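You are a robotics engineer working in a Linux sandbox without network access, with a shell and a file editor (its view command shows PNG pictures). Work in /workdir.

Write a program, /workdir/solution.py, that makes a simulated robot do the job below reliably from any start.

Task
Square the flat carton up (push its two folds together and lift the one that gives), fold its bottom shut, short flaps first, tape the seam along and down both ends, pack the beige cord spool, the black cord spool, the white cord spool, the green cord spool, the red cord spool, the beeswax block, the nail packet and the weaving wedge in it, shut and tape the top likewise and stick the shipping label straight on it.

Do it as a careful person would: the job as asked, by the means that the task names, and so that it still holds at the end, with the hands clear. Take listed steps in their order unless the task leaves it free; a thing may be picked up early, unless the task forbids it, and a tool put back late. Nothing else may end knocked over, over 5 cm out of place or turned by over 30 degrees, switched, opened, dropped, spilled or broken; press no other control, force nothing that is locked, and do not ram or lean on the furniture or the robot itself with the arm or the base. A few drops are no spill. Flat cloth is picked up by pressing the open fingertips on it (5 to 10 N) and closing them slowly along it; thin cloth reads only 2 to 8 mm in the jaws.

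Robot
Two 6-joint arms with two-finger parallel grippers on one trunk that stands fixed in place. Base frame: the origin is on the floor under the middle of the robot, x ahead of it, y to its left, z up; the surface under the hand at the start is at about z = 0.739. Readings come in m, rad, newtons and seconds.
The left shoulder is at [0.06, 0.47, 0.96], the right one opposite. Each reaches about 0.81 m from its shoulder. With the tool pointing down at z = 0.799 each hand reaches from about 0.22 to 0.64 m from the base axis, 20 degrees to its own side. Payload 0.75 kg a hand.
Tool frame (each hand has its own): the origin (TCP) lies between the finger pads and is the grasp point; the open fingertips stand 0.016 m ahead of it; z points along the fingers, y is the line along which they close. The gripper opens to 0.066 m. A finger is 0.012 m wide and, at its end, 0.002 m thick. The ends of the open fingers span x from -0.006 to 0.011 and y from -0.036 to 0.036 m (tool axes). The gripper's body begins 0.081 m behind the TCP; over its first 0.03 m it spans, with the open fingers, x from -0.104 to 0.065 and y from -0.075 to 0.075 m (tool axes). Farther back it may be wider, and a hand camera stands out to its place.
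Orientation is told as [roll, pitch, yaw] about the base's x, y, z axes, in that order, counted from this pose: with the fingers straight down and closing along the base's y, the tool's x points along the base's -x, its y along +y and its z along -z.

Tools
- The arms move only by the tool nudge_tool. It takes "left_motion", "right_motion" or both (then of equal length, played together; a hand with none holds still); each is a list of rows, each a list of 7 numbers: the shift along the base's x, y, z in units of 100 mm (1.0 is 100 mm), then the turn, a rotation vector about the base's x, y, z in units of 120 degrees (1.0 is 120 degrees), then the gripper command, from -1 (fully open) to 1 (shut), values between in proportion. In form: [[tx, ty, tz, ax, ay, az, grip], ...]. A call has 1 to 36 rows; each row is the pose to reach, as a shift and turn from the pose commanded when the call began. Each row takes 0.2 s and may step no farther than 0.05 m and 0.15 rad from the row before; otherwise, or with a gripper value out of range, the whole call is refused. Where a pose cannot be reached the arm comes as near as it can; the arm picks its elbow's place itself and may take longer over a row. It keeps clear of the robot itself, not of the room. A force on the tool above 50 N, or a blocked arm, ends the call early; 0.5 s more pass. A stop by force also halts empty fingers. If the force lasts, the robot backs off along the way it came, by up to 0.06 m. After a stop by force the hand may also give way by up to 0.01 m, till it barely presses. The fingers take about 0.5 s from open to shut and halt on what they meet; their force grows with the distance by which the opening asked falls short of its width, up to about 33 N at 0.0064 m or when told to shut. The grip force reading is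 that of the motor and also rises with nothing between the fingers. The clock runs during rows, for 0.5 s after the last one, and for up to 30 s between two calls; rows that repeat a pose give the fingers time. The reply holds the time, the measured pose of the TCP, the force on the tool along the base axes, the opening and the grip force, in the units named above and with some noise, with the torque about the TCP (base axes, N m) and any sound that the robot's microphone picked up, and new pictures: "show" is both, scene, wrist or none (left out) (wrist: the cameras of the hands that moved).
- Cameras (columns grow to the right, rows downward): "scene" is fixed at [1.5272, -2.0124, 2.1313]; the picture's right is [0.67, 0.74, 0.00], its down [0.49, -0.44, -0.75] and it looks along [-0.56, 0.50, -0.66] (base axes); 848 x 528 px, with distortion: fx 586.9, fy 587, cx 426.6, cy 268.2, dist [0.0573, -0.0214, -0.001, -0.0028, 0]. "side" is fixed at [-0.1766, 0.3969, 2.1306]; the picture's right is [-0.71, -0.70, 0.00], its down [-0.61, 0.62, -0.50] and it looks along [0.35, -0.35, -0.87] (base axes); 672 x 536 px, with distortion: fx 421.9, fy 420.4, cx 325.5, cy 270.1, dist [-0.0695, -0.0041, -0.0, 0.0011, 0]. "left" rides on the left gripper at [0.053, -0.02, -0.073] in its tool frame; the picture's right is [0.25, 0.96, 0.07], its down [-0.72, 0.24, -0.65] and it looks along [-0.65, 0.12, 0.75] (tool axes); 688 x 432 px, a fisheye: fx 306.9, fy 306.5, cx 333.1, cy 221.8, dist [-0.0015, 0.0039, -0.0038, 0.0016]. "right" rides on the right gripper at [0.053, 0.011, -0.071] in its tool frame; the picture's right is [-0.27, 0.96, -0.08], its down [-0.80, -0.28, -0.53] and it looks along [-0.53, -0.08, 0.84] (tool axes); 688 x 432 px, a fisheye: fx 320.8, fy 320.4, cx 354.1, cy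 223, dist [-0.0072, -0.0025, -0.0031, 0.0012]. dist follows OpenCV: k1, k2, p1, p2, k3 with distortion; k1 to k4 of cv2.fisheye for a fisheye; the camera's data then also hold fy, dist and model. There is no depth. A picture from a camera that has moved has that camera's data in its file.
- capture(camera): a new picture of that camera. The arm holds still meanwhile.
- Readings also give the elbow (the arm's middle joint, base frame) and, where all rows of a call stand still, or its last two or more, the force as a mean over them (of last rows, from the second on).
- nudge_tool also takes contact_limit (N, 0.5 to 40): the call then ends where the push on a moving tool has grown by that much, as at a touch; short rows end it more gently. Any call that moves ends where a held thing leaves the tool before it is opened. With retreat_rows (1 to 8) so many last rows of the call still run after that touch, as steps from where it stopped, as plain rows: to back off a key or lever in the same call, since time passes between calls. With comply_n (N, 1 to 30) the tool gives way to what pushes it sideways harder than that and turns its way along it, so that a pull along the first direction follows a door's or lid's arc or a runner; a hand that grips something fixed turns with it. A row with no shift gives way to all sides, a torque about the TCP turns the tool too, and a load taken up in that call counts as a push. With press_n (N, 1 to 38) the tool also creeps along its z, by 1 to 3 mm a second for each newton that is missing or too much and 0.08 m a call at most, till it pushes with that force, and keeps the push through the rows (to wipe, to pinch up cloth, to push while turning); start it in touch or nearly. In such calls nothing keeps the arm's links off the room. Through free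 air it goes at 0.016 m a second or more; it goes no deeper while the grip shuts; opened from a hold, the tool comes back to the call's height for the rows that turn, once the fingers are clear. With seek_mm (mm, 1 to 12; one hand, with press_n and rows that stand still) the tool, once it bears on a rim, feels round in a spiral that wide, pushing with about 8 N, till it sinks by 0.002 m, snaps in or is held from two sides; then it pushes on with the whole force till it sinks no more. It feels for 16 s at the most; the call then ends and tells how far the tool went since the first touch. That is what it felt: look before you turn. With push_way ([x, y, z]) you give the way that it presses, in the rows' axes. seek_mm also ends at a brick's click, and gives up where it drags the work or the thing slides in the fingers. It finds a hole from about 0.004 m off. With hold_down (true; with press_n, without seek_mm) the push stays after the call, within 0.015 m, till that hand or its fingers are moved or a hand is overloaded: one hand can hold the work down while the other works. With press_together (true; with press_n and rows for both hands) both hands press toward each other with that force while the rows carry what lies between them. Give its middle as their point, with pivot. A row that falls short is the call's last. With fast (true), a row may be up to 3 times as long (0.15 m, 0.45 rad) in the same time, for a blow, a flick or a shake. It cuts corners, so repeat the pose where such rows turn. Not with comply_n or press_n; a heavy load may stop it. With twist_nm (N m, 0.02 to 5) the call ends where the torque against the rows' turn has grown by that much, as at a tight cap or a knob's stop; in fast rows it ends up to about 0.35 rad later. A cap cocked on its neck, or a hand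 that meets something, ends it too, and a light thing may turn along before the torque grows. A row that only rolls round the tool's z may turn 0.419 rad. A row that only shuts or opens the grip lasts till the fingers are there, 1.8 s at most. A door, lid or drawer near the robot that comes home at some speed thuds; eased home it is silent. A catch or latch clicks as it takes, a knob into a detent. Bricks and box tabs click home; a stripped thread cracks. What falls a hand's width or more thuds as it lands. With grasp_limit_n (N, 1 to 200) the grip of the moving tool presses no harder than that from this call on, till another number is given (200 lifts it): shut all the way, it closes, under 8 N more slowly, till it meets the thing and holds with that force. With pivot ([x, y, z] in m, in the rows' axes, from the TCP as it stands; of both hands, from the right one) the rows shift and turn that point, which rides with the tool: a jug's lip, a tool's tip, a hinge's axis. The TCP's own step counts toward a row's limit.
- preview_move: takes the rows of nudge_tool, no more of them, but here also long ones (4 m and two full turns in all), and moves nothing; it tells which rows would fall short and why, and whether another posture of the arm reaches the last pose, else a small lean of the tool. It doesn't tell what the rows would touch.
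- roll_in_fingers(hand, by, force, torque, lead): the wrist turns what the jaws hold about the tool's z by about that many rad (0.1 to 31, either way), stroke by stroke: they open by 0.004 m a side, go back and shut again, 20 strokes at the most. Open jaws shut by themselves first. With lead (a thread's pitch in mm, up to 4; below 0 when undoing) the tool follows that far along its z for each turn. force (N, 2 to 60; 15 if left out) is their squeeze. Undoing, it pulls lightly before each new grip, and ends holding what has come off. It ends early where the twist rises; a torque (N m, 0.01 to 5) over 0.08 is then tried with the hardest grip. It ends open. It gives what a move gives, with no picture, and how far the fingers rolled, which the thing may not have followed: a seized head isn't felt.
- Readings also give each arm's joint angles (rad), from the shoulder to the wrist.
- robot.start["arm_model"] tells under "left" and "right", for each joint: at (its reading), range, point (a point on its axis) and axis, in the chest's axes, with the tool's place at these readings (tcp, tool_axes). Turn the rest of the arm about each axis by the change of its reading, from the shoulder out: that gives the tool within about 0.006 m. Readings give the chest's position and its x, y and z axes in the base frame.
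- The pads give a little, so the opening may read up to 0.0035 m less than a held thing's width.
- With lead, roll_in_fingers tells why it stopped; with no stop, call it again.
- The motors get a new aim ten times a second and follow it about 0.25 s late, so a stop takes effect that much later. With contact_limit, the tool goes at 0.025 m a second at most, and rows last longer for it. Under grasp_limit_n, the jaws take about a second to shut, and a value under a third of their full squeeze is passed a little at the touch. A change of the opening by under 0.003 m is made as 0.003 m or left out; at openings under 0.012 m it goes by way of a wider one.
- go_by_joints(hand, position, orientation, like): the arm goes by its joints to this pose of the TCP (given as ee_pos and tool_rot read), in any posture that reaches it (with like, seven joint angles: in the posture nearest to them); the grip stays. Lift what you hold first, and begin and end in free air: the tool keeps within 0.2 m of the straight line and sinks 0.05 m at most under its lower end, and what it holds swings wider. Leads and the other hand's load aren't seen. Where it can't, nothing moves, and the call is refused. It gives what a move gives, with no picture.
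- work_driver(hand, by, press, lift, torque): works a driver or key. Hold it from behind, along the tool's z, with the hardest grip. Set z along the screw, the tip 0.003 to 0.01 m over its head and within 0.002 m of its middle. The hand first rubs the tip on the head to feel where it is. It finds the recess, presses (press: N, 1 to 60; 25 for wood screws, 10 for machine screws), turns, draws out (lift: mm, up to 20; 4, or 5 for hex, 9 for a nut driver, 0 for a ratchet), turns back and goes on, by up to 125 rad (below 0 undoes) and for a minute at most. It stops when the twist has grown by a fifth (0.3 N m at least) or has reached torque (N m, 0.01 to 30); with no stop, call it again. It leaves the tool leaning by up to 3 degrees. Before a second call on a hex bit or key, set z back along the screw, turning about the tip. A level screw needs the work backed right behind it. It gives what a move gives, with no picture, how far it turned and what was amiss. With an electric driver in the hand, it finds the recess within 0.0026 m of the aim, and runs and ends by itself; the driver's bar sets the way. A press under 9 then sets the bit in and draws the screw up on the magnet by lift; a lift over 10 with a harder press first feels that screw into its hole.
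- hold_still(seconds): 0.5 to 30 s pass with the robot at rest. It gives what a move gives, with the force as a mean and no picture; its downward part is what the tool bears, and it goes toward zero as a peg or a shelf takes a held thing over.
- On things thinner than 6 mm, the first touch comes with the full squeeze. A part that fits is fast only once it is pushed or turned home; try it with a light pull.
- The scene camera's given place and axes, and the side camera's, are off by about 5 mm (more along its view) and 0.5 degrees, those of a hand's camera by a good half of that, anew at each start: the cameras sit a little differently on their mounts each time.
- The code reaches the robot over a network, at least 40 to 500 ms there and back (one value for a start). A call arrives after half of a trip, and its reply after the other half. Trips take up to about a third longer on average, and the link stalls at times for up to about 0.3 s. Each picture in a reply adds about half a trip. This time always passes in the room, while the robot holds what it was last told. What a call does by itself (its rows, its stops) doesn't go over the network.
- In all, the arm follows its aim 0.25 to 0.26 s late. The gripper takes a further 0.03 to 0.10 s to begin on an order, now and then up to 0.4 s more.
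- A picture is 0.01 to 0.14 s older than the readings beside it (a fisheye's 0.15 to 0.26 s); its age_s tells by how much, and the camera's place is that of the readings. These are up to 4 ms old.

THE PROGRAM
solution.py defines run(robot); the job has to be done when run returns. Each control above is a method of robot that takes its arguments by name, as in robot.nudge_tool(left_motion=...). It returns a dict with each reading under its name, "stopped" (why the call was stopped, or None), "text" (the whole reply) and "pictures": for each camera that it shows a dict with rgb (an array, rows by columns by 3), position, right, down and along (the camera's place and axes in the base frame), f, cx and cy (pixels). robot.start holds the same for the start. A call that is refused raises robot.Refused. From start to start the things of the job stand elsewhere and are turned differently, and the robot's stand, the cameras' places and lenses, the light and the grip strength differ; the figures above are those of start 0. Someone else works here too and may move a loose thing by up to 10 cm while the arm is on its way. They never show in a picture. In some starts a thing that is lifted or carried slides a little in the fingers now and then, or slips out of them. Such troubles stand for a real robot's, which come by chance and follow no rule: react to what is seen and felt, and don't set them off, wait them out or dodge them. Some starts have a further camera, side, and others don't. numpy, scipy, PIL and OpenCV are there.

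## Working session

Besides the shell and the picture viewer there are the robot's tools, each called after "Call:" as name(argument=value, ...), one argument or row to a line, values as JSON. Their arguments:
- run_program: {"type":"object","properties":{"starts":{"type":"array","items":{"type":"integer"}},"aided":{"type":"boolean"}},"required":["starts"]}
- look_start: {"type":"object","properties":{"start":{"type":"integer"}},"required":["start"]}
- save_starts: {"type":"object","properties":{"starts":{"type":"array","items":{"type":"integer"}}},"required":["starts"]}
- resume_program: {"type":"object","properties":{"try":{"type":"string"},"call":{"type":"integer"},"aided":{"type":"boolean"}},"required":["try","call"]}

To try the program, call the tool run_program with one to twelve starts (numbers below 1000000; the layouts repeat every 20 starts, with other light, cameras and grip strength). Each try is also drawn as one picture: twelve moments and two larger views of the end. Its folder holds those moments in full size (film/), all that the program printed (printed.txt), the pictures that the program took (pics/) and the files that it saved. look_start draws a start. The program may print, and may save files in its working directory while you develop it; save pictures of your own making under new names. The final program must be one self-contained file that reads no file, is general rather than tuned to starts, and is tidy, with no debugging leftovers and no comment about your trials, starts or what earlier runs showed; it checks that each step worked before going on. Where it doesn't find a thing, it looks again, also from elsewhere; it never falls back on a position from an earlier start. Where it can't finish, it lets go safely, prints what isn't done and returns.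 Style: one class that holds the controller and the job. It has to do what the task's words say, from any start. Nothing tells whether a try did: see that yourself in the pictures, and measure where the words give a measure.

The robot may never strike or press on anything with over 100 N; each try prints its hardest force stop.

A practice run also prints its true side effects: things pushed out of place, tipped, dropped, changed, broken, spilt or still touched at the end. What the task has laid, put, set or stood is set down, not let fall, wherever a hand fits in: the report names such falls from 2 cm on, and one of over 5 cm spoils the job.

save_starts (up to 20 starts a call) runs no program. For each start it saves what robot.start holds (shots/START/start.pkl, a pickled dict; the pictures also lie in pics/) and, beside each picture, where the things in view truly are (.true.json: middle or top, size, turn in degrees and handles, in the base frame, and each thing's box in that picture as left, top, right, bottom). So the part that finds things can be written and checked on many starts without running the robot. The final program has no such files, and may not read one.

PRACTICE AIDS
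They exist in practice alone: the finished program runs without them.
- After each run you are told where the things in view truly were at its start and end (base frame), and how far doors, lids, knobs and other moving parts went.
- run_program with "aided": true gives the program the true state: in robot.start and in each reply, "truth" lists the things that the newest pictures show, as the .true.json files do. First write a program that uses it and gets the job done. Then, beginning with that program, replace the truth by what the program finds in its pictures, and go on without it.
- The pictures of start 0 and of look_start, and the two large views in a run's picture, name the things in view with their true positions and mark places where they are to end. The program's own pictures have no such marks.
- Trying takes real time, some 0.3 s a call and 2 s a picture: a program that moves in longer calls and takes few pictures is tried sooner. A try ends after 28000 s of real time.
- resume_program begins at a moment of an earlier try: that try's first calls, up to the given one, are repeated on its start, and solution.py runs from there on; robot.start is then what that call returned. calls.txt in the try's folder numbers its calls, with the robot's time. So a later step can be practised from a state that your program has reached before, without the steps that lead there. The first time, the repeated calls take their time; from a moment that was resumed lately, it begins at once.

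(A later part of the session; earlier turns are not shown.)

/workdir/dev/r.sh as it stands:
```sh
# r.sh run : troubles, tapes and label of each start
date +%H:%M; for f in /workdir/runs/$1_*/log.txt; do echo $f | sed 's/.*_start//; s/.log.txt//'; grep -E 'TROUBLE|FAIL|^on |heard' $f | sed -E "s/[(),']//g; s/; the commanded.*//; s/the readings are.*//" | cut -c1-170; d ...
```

Call:
run_program(
  starts=[108,46,106,47,44],
  aided=true,
)

```text
start 108: the program ran to its end; ended at 1949 s after 805 calls; force stops 0; side effects: none; picture: runs/096_start108/film.png
truly, at the start (base frame, m): flat carton middle [0.463, 0.072, 0.745], turned -94.0 degrees; beige cord spool middle [0.38, 0.378, 0.765], turned -79.0 degrees; flat carton inside top [0.418, 0.075, 0.832], turned -94.0 degrees; black cord spool middle [0.419, 0.291, 0.765], turned -77.0 degrees; white cord spool middle [0.471, 0.347, 0.765], turned 3.0 degrees; green cord spool middle [0.537, 0.357, 0.765], turned 58.0 degrees; red cord spool middle [0.346, 0.288, 0.765], turned 77.0 degrees; beeswax block middle [0.549, 0.279, 0.756], turned -104.0 degrees; nail packet middle [0.673, 0.354, 0.758], turned -81.0 degrees; weaving wedge middle [0.638, 0.232, 0.753], turned -122.0 degrees; shipping label middle [0.582, -0.324, 0.819], turned -94.0 degrees; flat carton back bottom flap middle [0.356, -0.09, 0.755], turned to 0.0 degrees (shut 90.0, open 0.0); flat carton front bottom flap middle [0.369, 0.079, 0.745], turned to 0.0 degrees (shut 90.0, open 0.0); flat carton left bottom flap middle [0.376, 0.114, 0.752], turned to 0.0 degrees (shut 90.0, open 0.0); flat carton back wall middle [0.45, -0.098, 0.755], turned to 178.0 degrees (shut 90.0, open 0.0); flat carton left wall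 middle [0.466, 0.107, 0.752], turned to 2.0 degrees (shut 90.0, open 0.0)
truly, at the end (base frame, m): beige cord spool middle [0.379, -0.1, 0.772], turned -112.0 degrees; flat carton inside top [0.392, -0.012, 0.751], turned -71.0 degrees; black cord spool middle [0.466, -0.075, 0.772], turned -139.0 degrees; white cord spool middle [0.322, 0.06, 0.772], turned -55.0 degrees; green cord spool middle [0.403, 0.086, 0.772], turned 35.0 degrees; red cord spool middle [0.432, 0.022, 0.771], turned 37.0 degrees; beeswax block middle [0.417, -0.038, 0.762], turned -76.0 degrees; nail packet middle [0.347, -0.025, 0.764], turned -73.0 degrees; weaving wedge middle [0.343, -0.025, 0.788], turned 107.0 degrees; shipping label middle [0.354, -0.029, 0.848], turned 20.0 degrees; flat carton left top flap middle [0.367, 0.062, 0.843], turned to 89.9 degrees (shut 90.0, open 0.0); flat carton back top flap middle [0.351, -0.027, 0.846], turned to 90.1 degrees (shut 90.0, open 0.0); flat carton right top flap middle [0.418, -0.087, 0.843], turned to 89.9 degrees (shut 90.0, open 0.0); flat carton left wall middle [0.353, 0.102, 0.796], turned to 89.7 degrees (shut 90.0, open 0.0); flat carton back wall middle [0.31, -0.041, 0.796], turned to 90.3 degrees (shut 90.0, open 0.0); flat carton front top flap middle [0.434, 0.002, 0.846], turned to 90.1 degrees (shut 90.0, open 0.0)
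truly, parts that move: flat carton back bottom flap turns from 90 (shut) to 0 (open) degrees: 0 at the start, 0 to 90.3 on the way, 90 at the end; flat carton front bottom flap turns from 90 (shut) to 0 (open) degrees: 0 at the start, 0 to 90.3 on the way, 90 at the end; flat carton left bottom flap turns from 90 (shut) to 0 (open) degrees: 0 at the start, 0 to 98.4 on the way, 89.7 at the end; flat carton back wall turns from 90 (shut) to 0 (open) degrees: 178 at the start, 45 to 178 on the way, 90.3 at the end; flat carton left wall turns from 90 (shut) to 0 (open) degrees: 2 at the start, 2 to 135 on the way, 89.7 at the end; flat carton right bottom flap turns from 90 (shut) to 0 (open) degrees: -0 at the start, -0 to 96.9 on the way, 89.7 at the end; flat carton back top flap turns from 90 (shut) to 0 (open) degrees: 0 at the start, 0 to 90.3 on the way, 90.1 at the end; flat carton front top flap turns from 90 (shut) to 0 (open) degrees: 0 at the start, 0 to 90.3 on the way, 90.1 at the end

start 46: the program ran to its end; ended at 2079 s after 808 calls; force stops 0; side effects: none; picture: runs/096_start46/film.png
truly, at the start (base frame, m): flat carton middle [0.43, 0.1, 0.745], turned -98.0 degrees; beige cord spool middle [0.445, 0.257, 0.766], turned -73.0 degrees; flat carton inside top [0.386, 0.106, 0.832], turned -98.0 degrees; black cord spool middle [0.634, 0.379, 0.766], turned -57.0 degrees; white cord spool middle [0.326, 0.384, 0.766], turned -23.0 degrees; green cord spool middle [0.354, 0.302, 0.766], turned 70.0 degrees; red cord spool middle [0.39, 0.479, 0.766], turned 118.0 degrees; beeswax block middle [0.536, 0.261, 0.755], turned -103.0 degrees; nail packet middle [0.502, 0.405, 0.759], turned -1.0 degrees; weaving wedge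 middle [0.615, 0.241, 0.754], turned -91.0 degrees; shipping label middle [0.483, -0.301, 0.818], turned -101.0 degrees; flat carton back bottom flap middle [0.314, -0.056, 0.755], turned to 0.0 degrees (shut 90.0, open 0.0); flat carton front bottom flap middle [0.337, 0.113, 0.745], turned to 0.0 degrees (shut 90.0, open 0.0); flat carton left bottom flap middle [0.345, 0.147, 0.752], turned to 0.0 degrees (shut 90.0, open 0.0); flat carton back wall middle [0.407, -0.068, 0.755], turned to 178.0 degrees (shut 90.0, open 0.0); flat carton left wall middle [0.434, 0.135, 0.752], turned to 2.0 degrees (shut 90.0, open 0.0)
truly, at the end (base frame, m): beige cord spool middle [0.379, -0.111, 0.773], turned -13.0 degrees; flat carton inside top [0.391, -0.019, 0.751], turned -70.0 degrees; black cord spool middle [0.462, -0.077, 0.773], turned -112.0 degrees; white cord spool middle [0.321, 0.049, 0.773], turned -110.0 degrees; green cord spool middle [0.405, 0.074, 0.773], turned 5.0 degrees; red cord spool middle [0.436, 0.011, 0.771], turned 40.0 degrees; beeswax block middle [0.411, -0.061, 0.762], turned -71.0 degrees; nail packet middle [0.35, -0.031, 0.764], turned -73.0 degrees; weaving wedge middle [0.351, -0.041, 0.79], turned -72.0 degrees; shipping label middle [0.356, -0.037, 0.848], turned 20.0 degrees; flat carton left top flap middle [0.364, 0.055, 0.843], turned to 89.9 degrees (shut 90.0, open 0.0); flat carton back top flap middle [0.35, -0.035, 0.846], turned to 90.2 degrees (shut 90.0, open 0.0); flat carton right top flap middle [0.417, -0.094, 0.843], turned to 89.9 degrees (shut 90.0, open 0.0); flat carton left wall middle [0.349, 0.095, 0.796], turned to 89.6 degrees (shut 90.0, open 0.0); flat carton back wall middle [0.309, -0.05, 0.796],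 turned to 90.4 degrees (shut 90.0, open 0.0); flat carton front top flap middle [0.432, -0.004, 0.846], turned to 90.1 degrees (shut 90.0, open 0.0)
truly, parts that move: flat carton back bottom flap turns from 90 (shut) to 0 (open) degrees: 0 at the start, 0 to 90.3 on the way, 90 at the end; flat carton front bottom flap turns from 90 (shut) to 0 (open) degrees: 0 at the start, 0 to 90.3 on the way, 90 at the end; flat carton left bottom flap turns from 90 (shut) to 0 (open) degrees: 0 at the start, 0 to 98 on the way, 89.7 at the end; flat carton back wall turns from 90 (shut) to 0 (open) degrees: 178 at the start, 45 to 178 on the way, 90.4 at the end; flat carton left wall turns from 90 (shut) to 0 (open) degrees: 2 at the start, 2 to 135 on the way, 89.6 at the end; flat carton right bottom flap turns from 90 (shut) to 0 (open) degrees: -0 at the start, -0 to 97.9 on the way, 89.7 at the end; flat carton back top flap turns from 90 (shut) to 0 (open) degrees: 0 at the start, 0 to 90.3 on the way, 90.2 at the end; flat carton front top flap turns from 90 (shut) to 0 (open) degrees: 0 at the start, -1.3 to 90.3 on the way, 90.1 at the end

start 106: the program ran to its end; ended at 1954 s after 706 calls; force stops 0; side effects: none; picture: runs/096_start106/film.png
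truly, at the start (base frame, m): flat carton middle [0.43, 0.1, 0.745], turned -98.0 degrees; beige cord spool middle [0.445, 0.257, 0.766], turned -73.0 degrees; flat carton inside top [0.386, 0.106, 0.832], turned -98.0 degrees; black cord spool middle [0.634, 0.379, 0.766], turned -57.0 degrees; white cord spool middle [0.326, 0.384, 0.766], turned -23.0 degrees; green cord spool middle [0.354, 0.302, 0.766], turned 70.0 degrees; red cord spool middle [0.39, 0.479, 0.766], turned 118.0 degrees; beeswax block middle [0.536, 0.261, 0.755], turned -103.0 degrees; nail packet middle [0.502, 0.405, 0.759], turned -1.0 degrees; weaving wedge middle [0.615, 0.241, 0.754], turned -91.0 degrees; shipping label middle [0.483, -0.301, 0.818], turned -101.0 degrees; flat carton back bottom flap middle [0.314, -0.056, 0.755], turned to 0.0 degrees (shut 90.0, open 0.0); flat carton back wall middle [0.407, -0.068, 0.755], turned to 178.0 degrees (shut 90.0, open 0.0); flat carton right bottom flap middle [0.314, -0.091, 0.748], turned to -0.0 degrees (shut 90.0, open 0.0); flat carton front bottom flap middle [0.337, 0.113, 0.745], turned to 0.0 degrees (shut 90.0, open 0.0); flat carton back top flap middle [0.5, -0.081, 0.755], turned to 0.0 degrees (shut 90.0, open 0.0)
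truly, at the end (base frame, m): beige cord spool middle [0.375, -0.107, 0.773], turned -83.0 degrees; flat carton inside top [0.392, -0.026, 0.751], turned -70.0 degrees; black cord spool middle [0.464, -0.086, 0.773], turned -114.0 degrees; white cord spool middle [0.325, 0.042, 0.773], turned -111.0 degrees; green cord spool middle [0.408, 0.069, 0.773], turned 3.0 degrees; red cord spool middle [0.437, 0.006, 0.771], turned 41.0 degrees; beeswax block middle [0.412, -0.065, 0.762], turned -72.0 degrees; nail packet middle [0.353, -0.033, 0.764], turned -73.0 degrees; weaving wedge middle [0.357, -0.045, 0.8], turned -69.0 degrees; shipping label middle [0.358, -0.045, 0.848], turned 19.0 degrees; flat carton back top flap middle [0.351, -0.041, 0.846], turned to 90.2 degrees (shut 90.0, open 0.0); flat carton left top flap middle [0.365, 0.048, 0.843], turned to 89.9 degrees (shut 90.0, open 0.0); flat carton right top flap middle [0.418, -0.1, 0.843], turned to 89.9 degrees (shut 90.0, open 0.0); flat carton left wall middle [0.35, 0.088, 0.796], turned to 89.7 degrees (shut 90.0, open 0.0); flat carton back wall middle [0.31, -0.056, 0.796], turned to 90.3 degrees (shut 90.0, open 0.0); flat carton front top flap middle [0.433, -0.011, 0.846], turned to 90.1 degrees (shut 90.0, open 0.0)
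truly, parts that move: flat carton back bottom flap turns from 90 (shut) to 0 (open) degrees: 0 at the start, 0 to 90.3 on the way, 90 at the end; flat carton back wall turns from 90 (shut) to 0 (open) degrees: 178 at the start, 45 to 178 on the way, 90.3 at the end; flat carton right bottom flap turns from 90 (shut) to 0 (open) degrees: -0 at the start, -0 to 93.8 on the way, 89.7 at the end; flat carton front bottom flap turns from 90 (shut) to 0 (open) degrees: 0 at the start, 0 to 90.3 on the way, 90 at the end; flat carton back top flap turns from 90 (shut) to 0 (open) degrees: 0 at the start, 0 to 90.3 on the way, 90.2 at the end; flat carton left bottom flap turns from 90 (shut) to 0 (open) degrees: 0 at the start, 0 to 106.3 on the way, 89.7 at the end; flat carton left wall turns from 90 (shut) to 0 (open) degrees: 2 at the start, 2 to 135 on the way, 89.7 at the end; flat carton front top flap turns from 90 (shut) to 0 (open) degrees: 0 at the start, -1.3 to 90.3 on the way, 90.1 at the end

start 47: the program ran to its end; ended at 1977 s after 766 calls; force stops 0; side effects: none; picture: runs/096_start47/film.png
truly, at the start (base frame, m): flat carton middle [0.447, 0.066, 0.745], turned -96.0 degrees; beige cord spool middle [0.379, 0.359, 0.765], turned -93.0 degrees; flat carton inside top [0.403, 0.071, 0.831], turned -96.0 degrees; black cord spool middle [0.476, 0.272, 0.765], turned -45.0 degrees; white cord spool middle [0.536, 0.366, 0.765], turned -4.0 degrees; green cord spool middle [0.334, 0.305, 0.765], turned 31.0 degrees; red cord spool middle [0.453, 0.342, 0.765], turned 115.0 degrees; beeswax block middle [0.568, 0.27, 0.754], turned -69.0 degrees; nail packet middle [0.666, 0.356, 0.757], turned -61.0 degrees; weaving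 wedge middle [0.636, 0.19, 0.753], turned -95.0 degrees; shipping label middle [0.557, -0.332, 0.818], turned -96.0 degrees; flat carton back bottom flap middle [0.336, -0.093, 0.755], turned to 0.0 degrees (shut 90.0, open 0.0); flat carton front bottom flap middle [0.354, 0.076, 0.745], turned to 0.0 degrees (shut 90.0, open 0.0); flat carton left bottom flap middle [0.361, 0.11, 0.752], turned to 0.0 degrees (shut 90.0, open 0.0); flat carton back wall middle [0.43, -0.103, 0.755], turned to 178.0 degrees (shut 90.0, open 0.0); flat carton right bottom flap middle [0.337, -0.129, 0.748], turned to -0.0 degrees (shut 90.0, open 0.0)
truly, at the end (base frame, m): beige cord spool middle [0.376, -0.112, 0.772], turned -88.0 degrees; flat carton inside top [0.383, -0.015, 0.751], turned -68.0 degrees; black cord spool middle [0.459, -0.078, 0.772], turned -59.0 degrees; white cord spool middle [0.31, 0.053, 0.772], turned -90.0 degrees; green cord spool middle [0.393, 0.083, 0.772], turned -48.0 degrees; red cord spool middle [0.429, 0.028, 0.771], turned 63.0 degrees; beeswax block middle [0.408, -0.05, 0.761], turned -71.0 degrees; nail packet middle [0.349, -0.023, 0.762], turned -70.0 degrees; weaving wedge middle [0.352, -0.038, 0.785], turned -68.0 degrees; shipping label middle [0.349, -0.032, 0.848], turned 22.0 degrees; flat carton left top flap middle [0.354, 0.058, 0.842], turned to 89.9 degrees (shut 90.0, open 0.0); flat carton back top flap middle [0.343, -0.032, 0.846], turned to 90.2 degrees (shut 90.0, open 0.0); flat carton right top flap middle [0.413, -0.088, 0.842], turned to 89.9 degrees (shut 90.0, open 0.0); flat carton left wall middle [0.337, 0.098, 0.795], turned to 89.8 degrees (shut 90.0, open 0.0); flat carton back wall middle [0.303, -0.048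, 0.795], turned to 90.2 degrees (shut 90.0, open 0.0); flat carton front top flap middle [0.424, 0.002, 0.846], turned to 90.1 degrees (shut 90.0, open 0.0)
truly, parts that move: flat carton back bottom flap turns from 90 (shut) to 0 (open) degrees: 0 at the start, 0 to 90.3 on the way, 90.1 at the end; flat carton front bottom flap turns from 90 (shut) to 0 (open) degrees: 0 at the start, 0 to 90.3 on the way, 90 at the end; flat carton left bottom flap turns from 90 (shut) to 0 (open) degrees: 0 at the start, 0 to 98.3 on the way, 89.7 at the end; flat carton back wall turns from 90 (shut) to 0 (open) degrees: 178 at the start, 45 to 178 on the way, 90.2 at the end; flat carton right bottom flap turns from 90 (shut) to 0 (open) degrees: -0 at the start, -0 to 98.6 on the way, 89.7 at the end; flat carton left wall turns from 90 (shut) to 0 (open) degrees: 2 at the start, 2 to 135 on the way, 89.8 at the end; flat carton back top flap turns from 90 (shut) to 0 (open) degrees: 0 at the start, 0 to 90.3 on the way, 90.2 at the end; flat carton front top flap turns from 90 (shut) to 0 (open) degrees: 0 at the start, -1.4 to 90.3 on the way, 90.1 at the end

start 44: the program ran to its end; ended at 2091 s after 790 calls; force stops 0; side effects: none; picture: runs/096_start44/film.png
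truly, at the start (base frame, m): beige cord spool middle [0.586, 0.422, 0.753], turned -78.0 degrees; flat carton inside top [0.417, 0.087, 0.819], turned -108.0 degrees; black cord spool middle [0.453, 0.315, 0.753], turned -35.0 degrees; white cord spool middle [0.36, 0.3, 0.753], turned 12.0 degrees; green cord spool middle [0.477, 0.423, 0.753], turned 86.0 degrees; red cord spool middle [0.365, 0.484, 0.753], turned 112.0 degrees; beeswax block middle [0.697, 0.434, 0.743], turned 111.0 degrees; nail packet middle [0.56, 0.25, 0.745], turned 82.0 degrees; weaving wedge middle [0.647, 0.249, 0.741], turned -84.0 degrees; shipping label middle [0.68, -0.277, 0.806], turned -112.0 degrees; flat carton back bottom flap middle [0.318, -0.059, 0.742], turned to 0.0 degrees (shut 90.0, open 0.0); flat carton right bottom flap middle [0.311, -0.094, 0.735], turned to -0.0 degrees (shut 90.0, open 0.0); flat carton back wall middle [0.407, -0.088, 0.742], turned to 178.0 degrees (shut 90.0, open 0.0); flat carton front bottom flap middle [0.37, 0.102, 0.732], turned to 0.0 degrees (shut 90.0, open 0.0); flat carton left bottom flap middle [0.385, 0.134, 0.739], turned to 0.0 degrees (shut 90.0, open 0.0); flat carton left wall middle [0.47, 0.107, 0.739], turned to 2.0 degrees (shut 90.0, open 0.0)
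truly, at the end (base frame, m): beige cord spool middle [0.363, -0.109, 0.76], turned -162.0 degrees; flat carton inside top [0.386, -0.017, 0.738], turned -70.0 degrees; black cord spool middle [0.462, -0.072, 0.76], turned -53.0 degrees; white cord spool middle [0.314, 0.047, 0.76], turned -21.0 degrees; green cord spool middle [0.399, 0.076, 0.76], turned 1.0 degrees; red cord spool middle [0.429, 0.018, 0.759], turned 35.0 degrees; beeswax block middle [0.406, -0.044, 0.749], turned 99.0 degrees; nail packet middle [0.338, -0.032, 0.75], turned 110.0 degrees; weaving wedge middle [0.345, -0.039, 0.773], turned -77.0 degrees; shipping label middle [0.351, -0.034, 0.836], turned 19.0 degrees; flat carton left top flap middle [0.36, 0.057, 0.83], turned to 89.9 degrees (shut 90.0, open 0.0); flat carton back top flap middle [0.345, -0.032, 0.834], turned to 90.2 degrees (shut 90.0, open 0.0); flat carton right top flap middle [0.413, -0.092, 0.83], turned to 89.9 degrees (shut 90.0, open 0.0); flat carton left wall middle [0.345, 0.097, 0.783], turned to 89.8 degrees (shut 90.0, open 0.0); flat carton front top flap middle [0.427, -0.003, 0.834], turned to 90.1 degrees (shut 90.0, open 0.0); flat carton back wall middle [0.305, -0.047, 0.783], turned to 90.2 degrees (shut 90.0, open 0.0)
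truly, parts that move: flat carton back bottom flap turns from 90 (shut) to 0 (open) degrees: 0 at the start, 0 to 90.3 on the way, 90 at the end; flat carton right bottom flap turns from 90 (shut) to 0 (open) degrees: -0 at the start, -0 to 97.2 on the way, 89.7 at the end; flat carton back wall turns from 90 (shut) to 0 (open) degrees: 178 at the start, 45 to 178 on the way, 90.2 at the end; flat carton front bottom flap turns from 90 (shut) to 0 (open) degrees: 0 at the start, 0 to 90.3 on the way, 90 at the end; flat carton left bottom flap turns from 90 (shut) to 0 (open) degrees: 0 at the start, 0 to 98.7 on the way, 89.7 at the end; flat carton left wall turns from 90 (shut) to 0 (open) degrees: 2 at the start, 2 to 135 on the way, 89.8 at the end; flat carton back top flap turns from 90 (shut) to 0 (open) degrees: 0 at the start, 0 to 90.3 on the way, 90.2 at the end; flat carton front top flap turns from 90 (shut) to 0 (open) degrees: 0 at the start, 0 to 90.3 on the way, 90.1 at the end
```

```bash
cd /workdir && sh dev/r.sh 096; grep -E "DRAW|TURN|SETTLED|HOP REF" runs/096_*/log.txt | cut -c1-160; python3 dev/ck.py '096*'
```

```text
11:53
106
on [ 0.005 -0.01  -0.002 -0.231] 0.9038461538461539
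108
TROUBLE #443 [pack 1342 pick 1299 seize 1259] Troublethe nail packet is not where it was
on [-0.001 -0.003 -0.002  0.482] 0.9056603773584906
44
TROUBLE #371 [pack 1342 pick 1299 seize 1259] Troublethe black cord spool is not where it was
on [ 0.002 -0.003 -0.001 -0.89 ] 0.9056603773584906
46
TROUBLE #396 [pack 1342 pick 1299 seize 1259] Troublethe beige cord spool is not where it was
on [ 0.003 -0.003 -0.002 -0.375] 0.9056603773584906
47
on [ 0.006 -0.009 -0.002 -0.047] 0.9056603773584906
106:True 106:True 108:True 108:True 44:True 44:True 46:True 46:True 47:True 47:True 
runs/096_start108/log.txt:DRAW [-0.108  0.022  0.   ]
runs/096_start108/log.txt:DRAW [-0.074  0.03   0.   ]
runs/096_start44/log.txt:DRAW [-0.08   0.004  0.   ]
runs/096_start46/log.txt:DRAW [0.005 0.05  0.   ]
runs/096_start47/log.txt:DRAW [-0.078  0.016  0.   ]
runs/096_start47/log.txt:DRAW [-0.072  0.035  0.   ]
```

View /tmp/m.png

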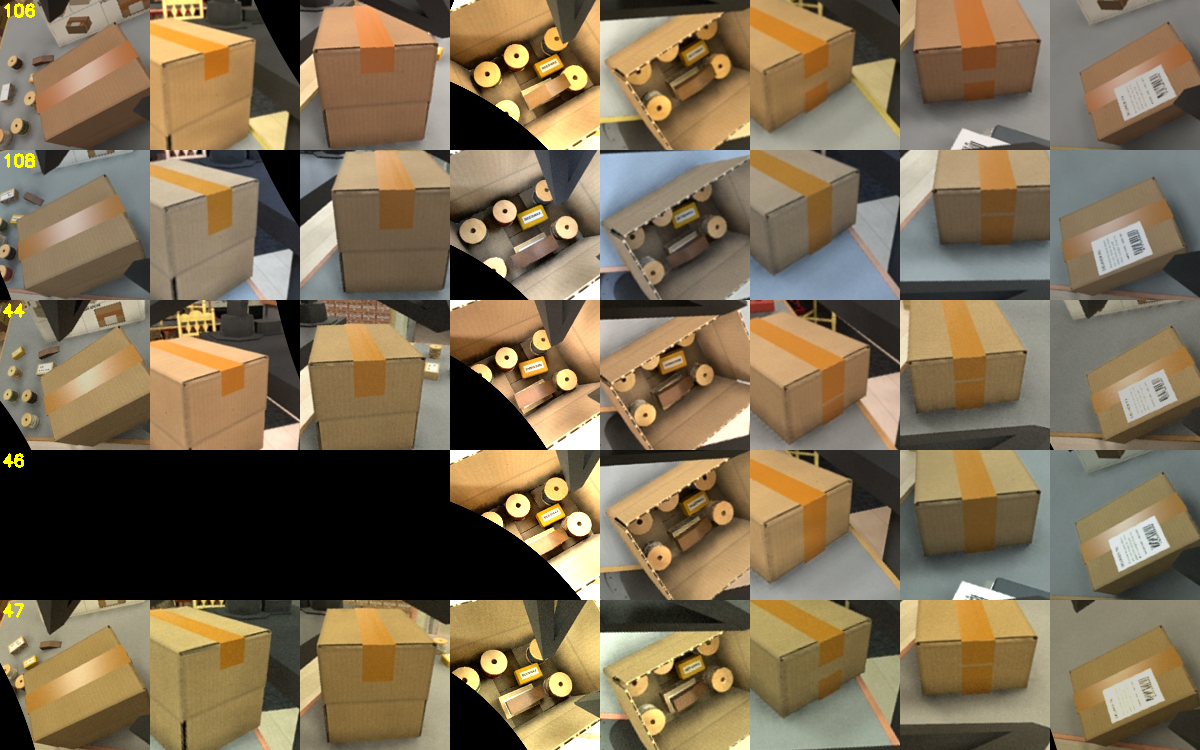

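```bash
cd /workdir && python3 dev/final.py && cp solution.py dev/final_v4.py && cp -r dev/src dev/old/src_v4 && cat dev/src/30_open.py dev/src/40_flaps.py dev/src/50_turn.py
```

```text
unused [] [] lines 1477 longest 150 semicolons 0
    # ------------------------------------------------------------------ squaring the carton up

    def on_folds(self, left, right, yaw, tilts, force=0.0):
        """Both hands' shut fingertips on two points, leaning outward and pushing toward each other."""
        push = force * unit(right - left)
        return (Step(left, pointing(yaw - 90, 90 - tilts[0], 90), gap=0, push=push),
                Step(right, pointing(yaw + 90, 90 - tilts[1], 90), gap=0, push=-push))

    def beside_folds(self, flat, out=0.0, up=0.0):
        """The hands at the two folds of the flat carton, `out` from them."""
        middle, v = flat[:3] + up * Z, heading(flat[3] + 90)
        return self.on_folds(middle + (0.122 + out) * v + 0.003 * Z, middle - (0.292 + out) * v + 0.003 * Z, flat[3], (26, 28))

    def make_room(self):
        """Slide the flat carton under two fingertips, if the hands gain room at its folds by it."""
        def room(flat):
            points = [hand_points(step) for step in self.beside_folds(flat, 0.012)]
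            points += [self.lying_carton(*pose, 2).reshape(-1, 3) for pose in np.linspace(flat, self.flat, 3)[:2]]
            return min(clearance(np.concatenate(points), self.tools + [*self.goods.values()]), 0.006) - np.abs(flat - wish) @ [0.04, 0.02, 0, 1e-4]

        def on_top(flat, up, force=0.0):
            return [Step(step.point, pointing(flat[3] - 45 * SIDE[hand], 68), gap=0.015, push=-force * Z)
                    for hand, step in zip(HANDS, self.beside_folds(flat, -0.09, up))]

        wish = np.array([0.4, 0.085, self.table, 0])
        goal = max((np.array([x, y, self.table, share * self.flat[3]]) for x in np.arange(0.37, 0.44, 0.015)
                    for y in np.arange(0.04, 0.13, 0.015) for share in (0, 0.5, 1)), key=room); log('room', goal, room(goal), room(self.flat))
        if room(goal) < room(self.flat) + 0.005:
            return
        down = [on_top(self.flat, 0.1), on_top(self.flat, 0.02)]
        slide = [on_top(flat, 0.011, 4) for flat in (self.flat, goal)]
        self.ready_both(down + slide)
        self.both(down, speed=0.12)
        self.both(slide, speed=0.03); self.dbg()
        self.both([on_top(goal, 0.018)], speed=0.003); self.dbg()
        self.both([on_top(goal, 0.15)], speed=0.15)
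        self.flat = goal
        self.find_flat()

    def clear_fold(self):
        """Slide aside the goods that still stand in the left hand's way."""
        for name in list(self.goods):
            if clearance(hand_points(self.beside_folds(self.flat, 0.012)[0]), [self.goods[name]]) < -0.004:
                grasp = self.grasp_steps(self.goods[name], 0)
                if grasp:
                    self.seize(name, grasp)
                    self.slide_good(name, 0.05 * heading(self.flat[3] + 90))

    def find_flat(self):
        """Find the lying carton, and the angle to which it is open."""
        views = [view for hand in HANDS for view in self.look(hand, CARTON_LOOKS[5:6])]
        for opening, doubt in ((2, 0), (15, 15), (45, 20), (85, 20)):
            found, match = self.fit(views, warmth, lambda x: self.lying_carton(*x), [*self.flat, opening], [0.1, 0.1, 0, 20, doubt], 60); log('flat', found, round(match, 2))
            if match > 0.65:
                self.flat, self.opening = found[:4], max(found[4], 2)
                return
        raise Trouble("the lying carton is not to be seen")

    def opened(self, angle, force=0.0, share=0.0, lift=(0, 0), out=0.0):
        """The hands at the folds of the opening carton, which has slid a share of the way to its place."""
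        start = self.flat[:3] - 0.292 * heading(self.flat[3] + 90)
        yaw, under = (1 - share) * self.flat[3], start + share * ([*TUBE_PLACE, self.table] - start)
        wall, v = 2 * HALF_SHORT * heading(angle), heading(yaw + 90)
        under = under + (1 - share) * (0.17 - 0.17 * np.cos(np.radians(self.opening))) * v
        steps = self.on_folds(under + (0.242 + wall[0]) * v + (0.0017 + 0.004 * share + lift[0]) * Z, under + (0.0019 + wall[1] + lift[1]) * Z,
                              yaw, (np.interp(angle, [60, 90], [26, 41]), np.interp(angle, [30, 90], [28, 18])), force)
        return [self.about_waist(hand, step, out) for hand, step in zip(HANDS, steps)]

    def crack_open(self):
        """Push the folds together, at the very height of their hinges, and lift the right one."""
        self.both([[step._replace(push=-3 * Z) for step in self.beside_folds(self.flat, 0.012, up)] for up in (0.012, -0.003)], speed=0.02, hold=1); self.dbg()
        lift = np.array([self.miss(hand)[2] for hand in HANDS]) + 0.001 * np.sin(self.failures * np.array([1, 2]))
        self.both([self.beside_folds(self.flat, 0.012, 0.014), self.opened(2, lift=lift + 0.006, out=1.2), self.opened(2, lift=lift, out=1.2)]); self.dbg()
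        for hand in HANDS:
            self.level(hand)
        self.dbg(); self.both([self.opened(2, lift=lift, out=-1)], speed=0.015, hold=1); self.dbg()
        for force in (10, 22):
            self.both([self.opened(2, force, lift=lift)]); self.dbg()
            if not 0.4 < self.span() < 0.42:
                self.both([self.opened(2, lift=lift + 0.004, out=1.2)])
                raise Trouble("a fingertip slid off the carton's fold")
        shut = self.span()
        self.both([self.opened(*state, lift=lift) for state in ((6, 22), (10, 22), (14, 20), (20, 16), (30, 9))], speed=0.02); self.dbg(); log('span', shut, self.span())
        if not 0.008 < shut - self.span() < 0.03:
            self.both([self.opened(2, 7, lift=lift + 0.002), self.opened(2, lift=lift + 0.004, out=1.2)])
            raise Trouble("the carton did not open")
        self.trim = {hand: np.zeros(6) for hand in HANDS}
        return lift

    def open_up(self):
        """Raise the walls between the fingertips, while the carton slides to its place."""
        for _ in range(2):
            if self.opening < 25:
                self.make_room()
        self.clear_fold()
        angle = self.opening
        down = [self.opened(angle, lift=(up, up), out=1.8) for up in (0.1, 0.02)]
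        for k, hand in enumerate(HANDS):
            self.ready(hand, [pair[k] for pair in down], [-SIDE[hand]])
        self.both(down, speed=0.12)
        if angle < 5:
            lift = self.crack_open()
        else:
            self.move(left=[self.beside_folds(self.flat, 0.012, up)[0]._replace(push=-3 * Z) for up in (0.012, -0.003)], speed=0.02, hold=1)
            lift = np.array([self.miss("left")[2], 0])
            self.both([self.opened(angle, lift=lift + up, out=1.8) for up in (0.012, 0)])
            self.level("left")
            self.both([self.opened(x, 280 / (x + 10), lift=lift) for x in (angle, max(angle, 30))], speed=0.02)
        angles = np.linspace(max(angle, 30), 85, 7)[1:]
        self.both([self.opened(x, 140 / x, share, lift) for x, share in zip(angles, (0.3, 0.6, 0.85, 1, 1, 1))], speed=0.04); self.dbg()

    def overbend(self):
        """Bend the walls past square for a while, so that they stay square; the left tip creeps inward to stay in its fold."""
        def bent(angle, out):
            corner = np.array([*TUBE_PLACE, self.table])
            return self.on_folds(corner + 0.005 * Z + out * Y + 0.242 * rot(X, angle - 90) @ Y, corner + 0.1727 * Z, 0,
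                                 (np.interp(angle, [90, 120], [42, 60]), np.interp(angle, [90, 130], [18, 45])), 1)

        self.flat, self.opening = np.array([TUBE_PLACE[0], TUBE_PLACE[1] + HALF_LONG, self.table, 0]), 90
        self.both([*map(bent, (95, 102, 110, 120, 130, 138), np.linspace(0.011, 0.005, 6))], speed=0.04); self.dbg()
        if norm(self.miss("left")) > 0.028:
            self.move(left=self.here("left", self.miss("left") + 0.03 * Y))
            raise Trouble("the left fingertip lost the carton's fold")
        self.robot.hold_still(seconds=20)
        self.both([*map(bent, range(130, 89, -10), np.linspace(0.004, 0, 5))], speed=0.04); self.dbg()
        self.move(left=[self.here("left", shift) for shift in ([0, 0.02, 0.003], [0, 0.06, 0.12])],
                  right=[self.here("right", shift) for shift in ([0, 0, 0.012], [0, -0.05, 0.04])], speed=0.08); self.dbg()

    def square_up(self):
        if self.box:
            with suppress(Trouble):
                return self.find_box()
        if self.failures:
            self.find_flat()
            self.box = None
        if self.opening < 70:
            self.open_up()
            self.overbend()
            self.find_flat()
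        if self.opening < 70:
            raise Trouble("the carton does not stay square")
        self.stand_up()
        self.find_box()

    def span(self):
        left, right = (self.here(h).point + self.miss(h) for h in HANDS)
        return norm(left - right)

    def stand_up(self):
        """Clamp the lying tube by its end walls and stand it bottom up."""
        def held(centre, roll, share, force=7.0, out=0.0):
            yaw = self.flat[3] + share * (box.azimuth - 90 - self.flat[3])
            return self.clamp(centre + rot(Z, yaw) @ rot(Y, roll) @ [-0.02, 0, 0.035], 90 + yaw, 90 - roll, force, out, 90)

        box = Box(np.array([*FOLDING_PLACE[0], self.table + WALL + FLAP]), FOLDING_PLACE[1])
        middle, goal = self.flat[:3] + 0.088 * Z, box.point(up=-WALL / 2 - 0.001)
        before = [held(middle + up * Z, 0, 0, 0, out) for up, out in ((0.04, 0.08), (0, 0.04))]
        press = [held(middle, 0, 0, force) for force in (0, 7)]
        turn = [held(middle + 0.032 * Z, 5, 0), held(middle + 0.082 * Z, 30, 0.2), held(goal + 0.045 * Z, 60, 0.7),
                held(goal + 0.015 * Z, 90, 1), held(goal, 90, 1)]
        after = [held(goal + up * Z, 90, 1, 0, out) for up, out in ((0, 0), (0, 0.03), (0.15, 0.06))]
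        self.ready_both(before + press + turn + after)
        self.both(before[1:], speed=0.08)
        self.squeeze(press); self.dbg()
        self.both(turn, spin=0.35); self.dbg()
        self.box, self.flaps = box, np.zeros(2)
        self.both(after, speed=0.08); self.dbg()
    # ------------------------------------------------------------------ folding the flaps

    def fold(self):
        self.bring(*FOLDING_PLACE)
        self.fold_long_flaps(self.fold_short_flaps() if self.flaps.max() < 30 else None)
        self.find_box()
        if self.flaps.min() < 38:
            raise Trouble("the flaps do not stay folded")

    def fold_short_flaps(self):
        """Fold both short flaps together and hold them under the left hand; gives that hand's way out."""
        def plug(point):
            return Step(point, rot(s, 8) @ rot(n, -20) @ tool_axes(-Z, -s), fingertip(-1), OPEN)

        def backstop(point):
            return Step(point, rot(n, 33) @ tool_axes(-Z, s), fingertip(1), OPEN)

        def sweep(hand_at, side, angles, radii, force):
            return [hand_at(box.on_flap(side, angle, np.interp(angle, angles, radii)))
                    ._replace(push=-np.interp(angle, [0, 20, 70, 100], [0, force, force, 0]) * rot(np.cross(side, Z), angle) @ side)
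                    for angle in range(0, 101, 10)]

        box, s, n = self.box, self.box.s, self.box.n
        left = [plug(box.on_flap(s, 0, 0.15, 0.044)), plug(box.on_flap(s, 0, 0.058, 0.024)),
                *sweep(plug, s, [50, 100], [0.058, 0.07], 2), plug(box.point(0.016, 0.005, -0.032))]
        right = [backstop(box.on_flap(-s, 0, 0.125, 0.045)), backstop(box.on_flap(-s, 0, 0.06, 0.024)),
                 *sweep(backstop, -s, [30, 90], [0.06, 0.052], 3)]
        leave = [plug(box.point(*place)) for place in ((0.024, 0.008, -0.005), (0.032, 0.012, 0.055), (0.07, 0.03, 0.125))]
        away = [backstop(box.point(-0.1, 0, 0.025)), backstop(box.point(-0.14, 0, 0.13))]
        self.ready("left", left + leave)
        self.ready("right", right + away)
        self.move(left=left[1], right=right[1], speed=0.1)
        self.move(left=left[2:7], right=right[2:7], speed=0.04); self.dbg()
        self.move(left=left[7:], right=right[7:], speed=0.04); self.dbg()
        self.move(right=away, speed=0.1)
        self.find_box(["right"])
        if norm(self.box.rim - box.rim) > 0.025:
            self.move(left=leave, speed=0.06)
            raise Trouble("the carton slid away from under the hands")
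        return leave

    def fold_long_flaps(self, leave):
        """Press the long flaps down by their edges, one after the other, for long enough to crease them."""
        def near(angle, force=0.0, up=0.0, back=0.0):
            R = pointing(box.azimuth - 55, np.interp(angle, [0, 45, 90], [8, 20, 32]))
            return Step(box.on_flap(-box.n, angle, FLAP) - 0.075 * box.s + up * Z, R, np.array([0.0125, 0, back - 0.007]), 0, -force * Z)

        def far(angle, force=0.0, up=0.0):
            R = pointing(box.azimuth - 120, np.interp(angle, [0, 45, 90], [28, 24, 32]))
            return Step(box.on_flap(box.n, angle, FLAP) + 0.035 * box.s + up * Z, R, np.array([0.0135, 0, -0.01]), 0,
                        -force * (Z + 0.3 * (angle < 45) * box.n))

        def begin(edge, start, end):
            return [edge(start, up=0.04), edge(start, up=0.008)] + [edge(angle, 4) for angle in np.linspace(start, end, 6)]

        box, starts = self.box, np.where(self.flaps > 12, np.minimum(self.flaps, 50), 0)
        first = begin(near, starts[0], 42)
        rest = [near(angle, 4) for angle in (50, 60, 70, 80, 86)] + [near(86, 8)]
        release = [near(angle) for angle in (80, 65, 55)] + [near(55, 0, 0.01, 0.04), near(55, 0, 0.06, 0.08)]
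        self.ready("right", first + rest + release)
        self.move(right=first[1:], speed=0.025); self.dbg()
        if leave:
            self.move(left=leave, speed=0.06); self.dbg()
        if self.miss("right")[2] > 0.011:
            raise Trouble("the long flap does not fold over the short ones")
        self.move(right=rest, speed=0.04); self.dbg()
        self.robot.hold_still(seconds=5)

        first = begin(far, starts[1], 50)
        rest = [far(angle, 5) for angle in (60, 70, 80, 86)]
        back = [far(angle) for angle in (80, 70, 60, 52)] + [far(48, up=0.06)]
        self.ready("left", first + rest + back)
        self.move(left=first[1:], speed=0.04); self.dbg()
        self.move(right=release, speed=0.04); self.dbg()
        self.move(left=rest, speed=0.04); self.dbg()
        self.robot.hold_still(seconds=10); self.dbg()
        self.move(left=back, speed=0.04); self.dbg()

    # ------------------------------------------------------------------ turning the carton

    def bring(self, place, azimuth):
        """Find the carton, and slide it to a place unless it stands there."""
        for _ in range(4):
            if self.seen_at != self.reading["time"]:
                self.find_box()
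            if norm(self.box.rim[:2] - place) < 0.013 and abs(self.box.azimuth - azimuth) < 5:
                return
            self.shove_box(self.box, place, azimuth)
        raise Trouble("the carton does not slide to its place")

    def shove_box(self, box, place, azimuth):
        """Cage two opposite corners between the open fingers and slide the carton to a place."""
        def corner(hand, box, out=0.0, up=0.0):
            sign, toward = SIDE[hand], box.azimuth - 55
            point = box.point(sign * (HALF_LONG - 0.0233), sign * (HALF_SHORT - 0.0153), up - 0.028)
            return Step(point + sign * out * heading(toward), pointing(toward + 90 + 90 * sign, 41 + 80 * up), gap=OPEN)

        goal = np.array([*place, box.rim[2]])
        boxes = [Box(box.rim + k * (goal - box.rim), box.azimuth + k * (azimuth - box.azimuth)) for k in np.linspace(0, 1, 7)]
        ways = {h: [corner(h, box, 0.065, 0.13), corner(h, box, 0.06)] + [corner(h, b) for b in boxes]
                + [corner(h, boxes[-1], 0.05), corner(h, boxes[-1], 0.05, 0.13)] for h in HANDS}
        for hand in HANDS:
            self.ready(hand, ways[hand])
        for part, speed in ((slice(1, 2), 0.15), (slice(2, -1), 0.05), (slice(-1, None), 0.15)):
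            self.move(**{h: ways[h][part] for h in HANDS}, speed=speed)
        self.box = boxes[-1]

    def clamp(self, centre, azimuth, roll, force, out=0.0, right_roll=0):
        """Both end walls pressed: the left hand's two fingertips turn the carton about the right hand's shut tip."""
        s = heading(azimuth)
        reach = (HALF_LONG + BOARD + out) * s
        return (Step(centre + reach, pointing(azimuth + 180, 8, roll), gap=0.05, push=-force * s),
                Step(centre - reach, pointing(18 + 0.8 * azimuth, 8, right_roll), gap=0, push=force * s))

    def squeeze(self, pairs):
        self.both(pairs, speed=0.025, hold=2); log('clamp', self.span())
        if self.span() < 2 * HALF_LONG - 0.004:
            raise Trouble("the carton is not between the hands")

    def turn_over(self):
        if not self.bottom_is_up():
            return
        self.bring(*TURNING_PLACE)
        box, (place, azimuth) = self.box, TURNING_PLACE
        low, high = box.point(up=-0.085), box.point(up=-0.005)
        goal = np.array([*place, self.table + 0.087])
        before = [self.clamp(high + 0.1 * Z, box.azimuth, 90, 0, 0.04), self.clamp(low, box.azimuth, 90, 0, 0.025)]
        press = [self.clamp(low, box.azimuth, 90, force) for force in (0, 7)]
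        turn = [self.clamp(high, box.azimuth, roll, 7) for roll in (80, 40, 0, -40, -80)]
        turn += [self.clamp(goal + up * Z, azimuth, -90, 7) for up in (0.03, 0)]
        after = [self.clamp(goal + up * Z, azimuth, -90, 0, out) for up, out in ((0, 0), (0.01, 0.02), (0.2, 0.04))]
        self.ready_both(before + press + turn + after)
        self.both(before[1:], speed=0.12)
        self.squeeze(press)
        self.both(turn, spin=0.4)
        self.box, self.flaps = Box(np.array([*place, self.table + WALL + BOARD]), azimuth), np.zeros(2)
        self.both(after, speed=0.08)
        self.bring(*PACKING_PLACE)
```

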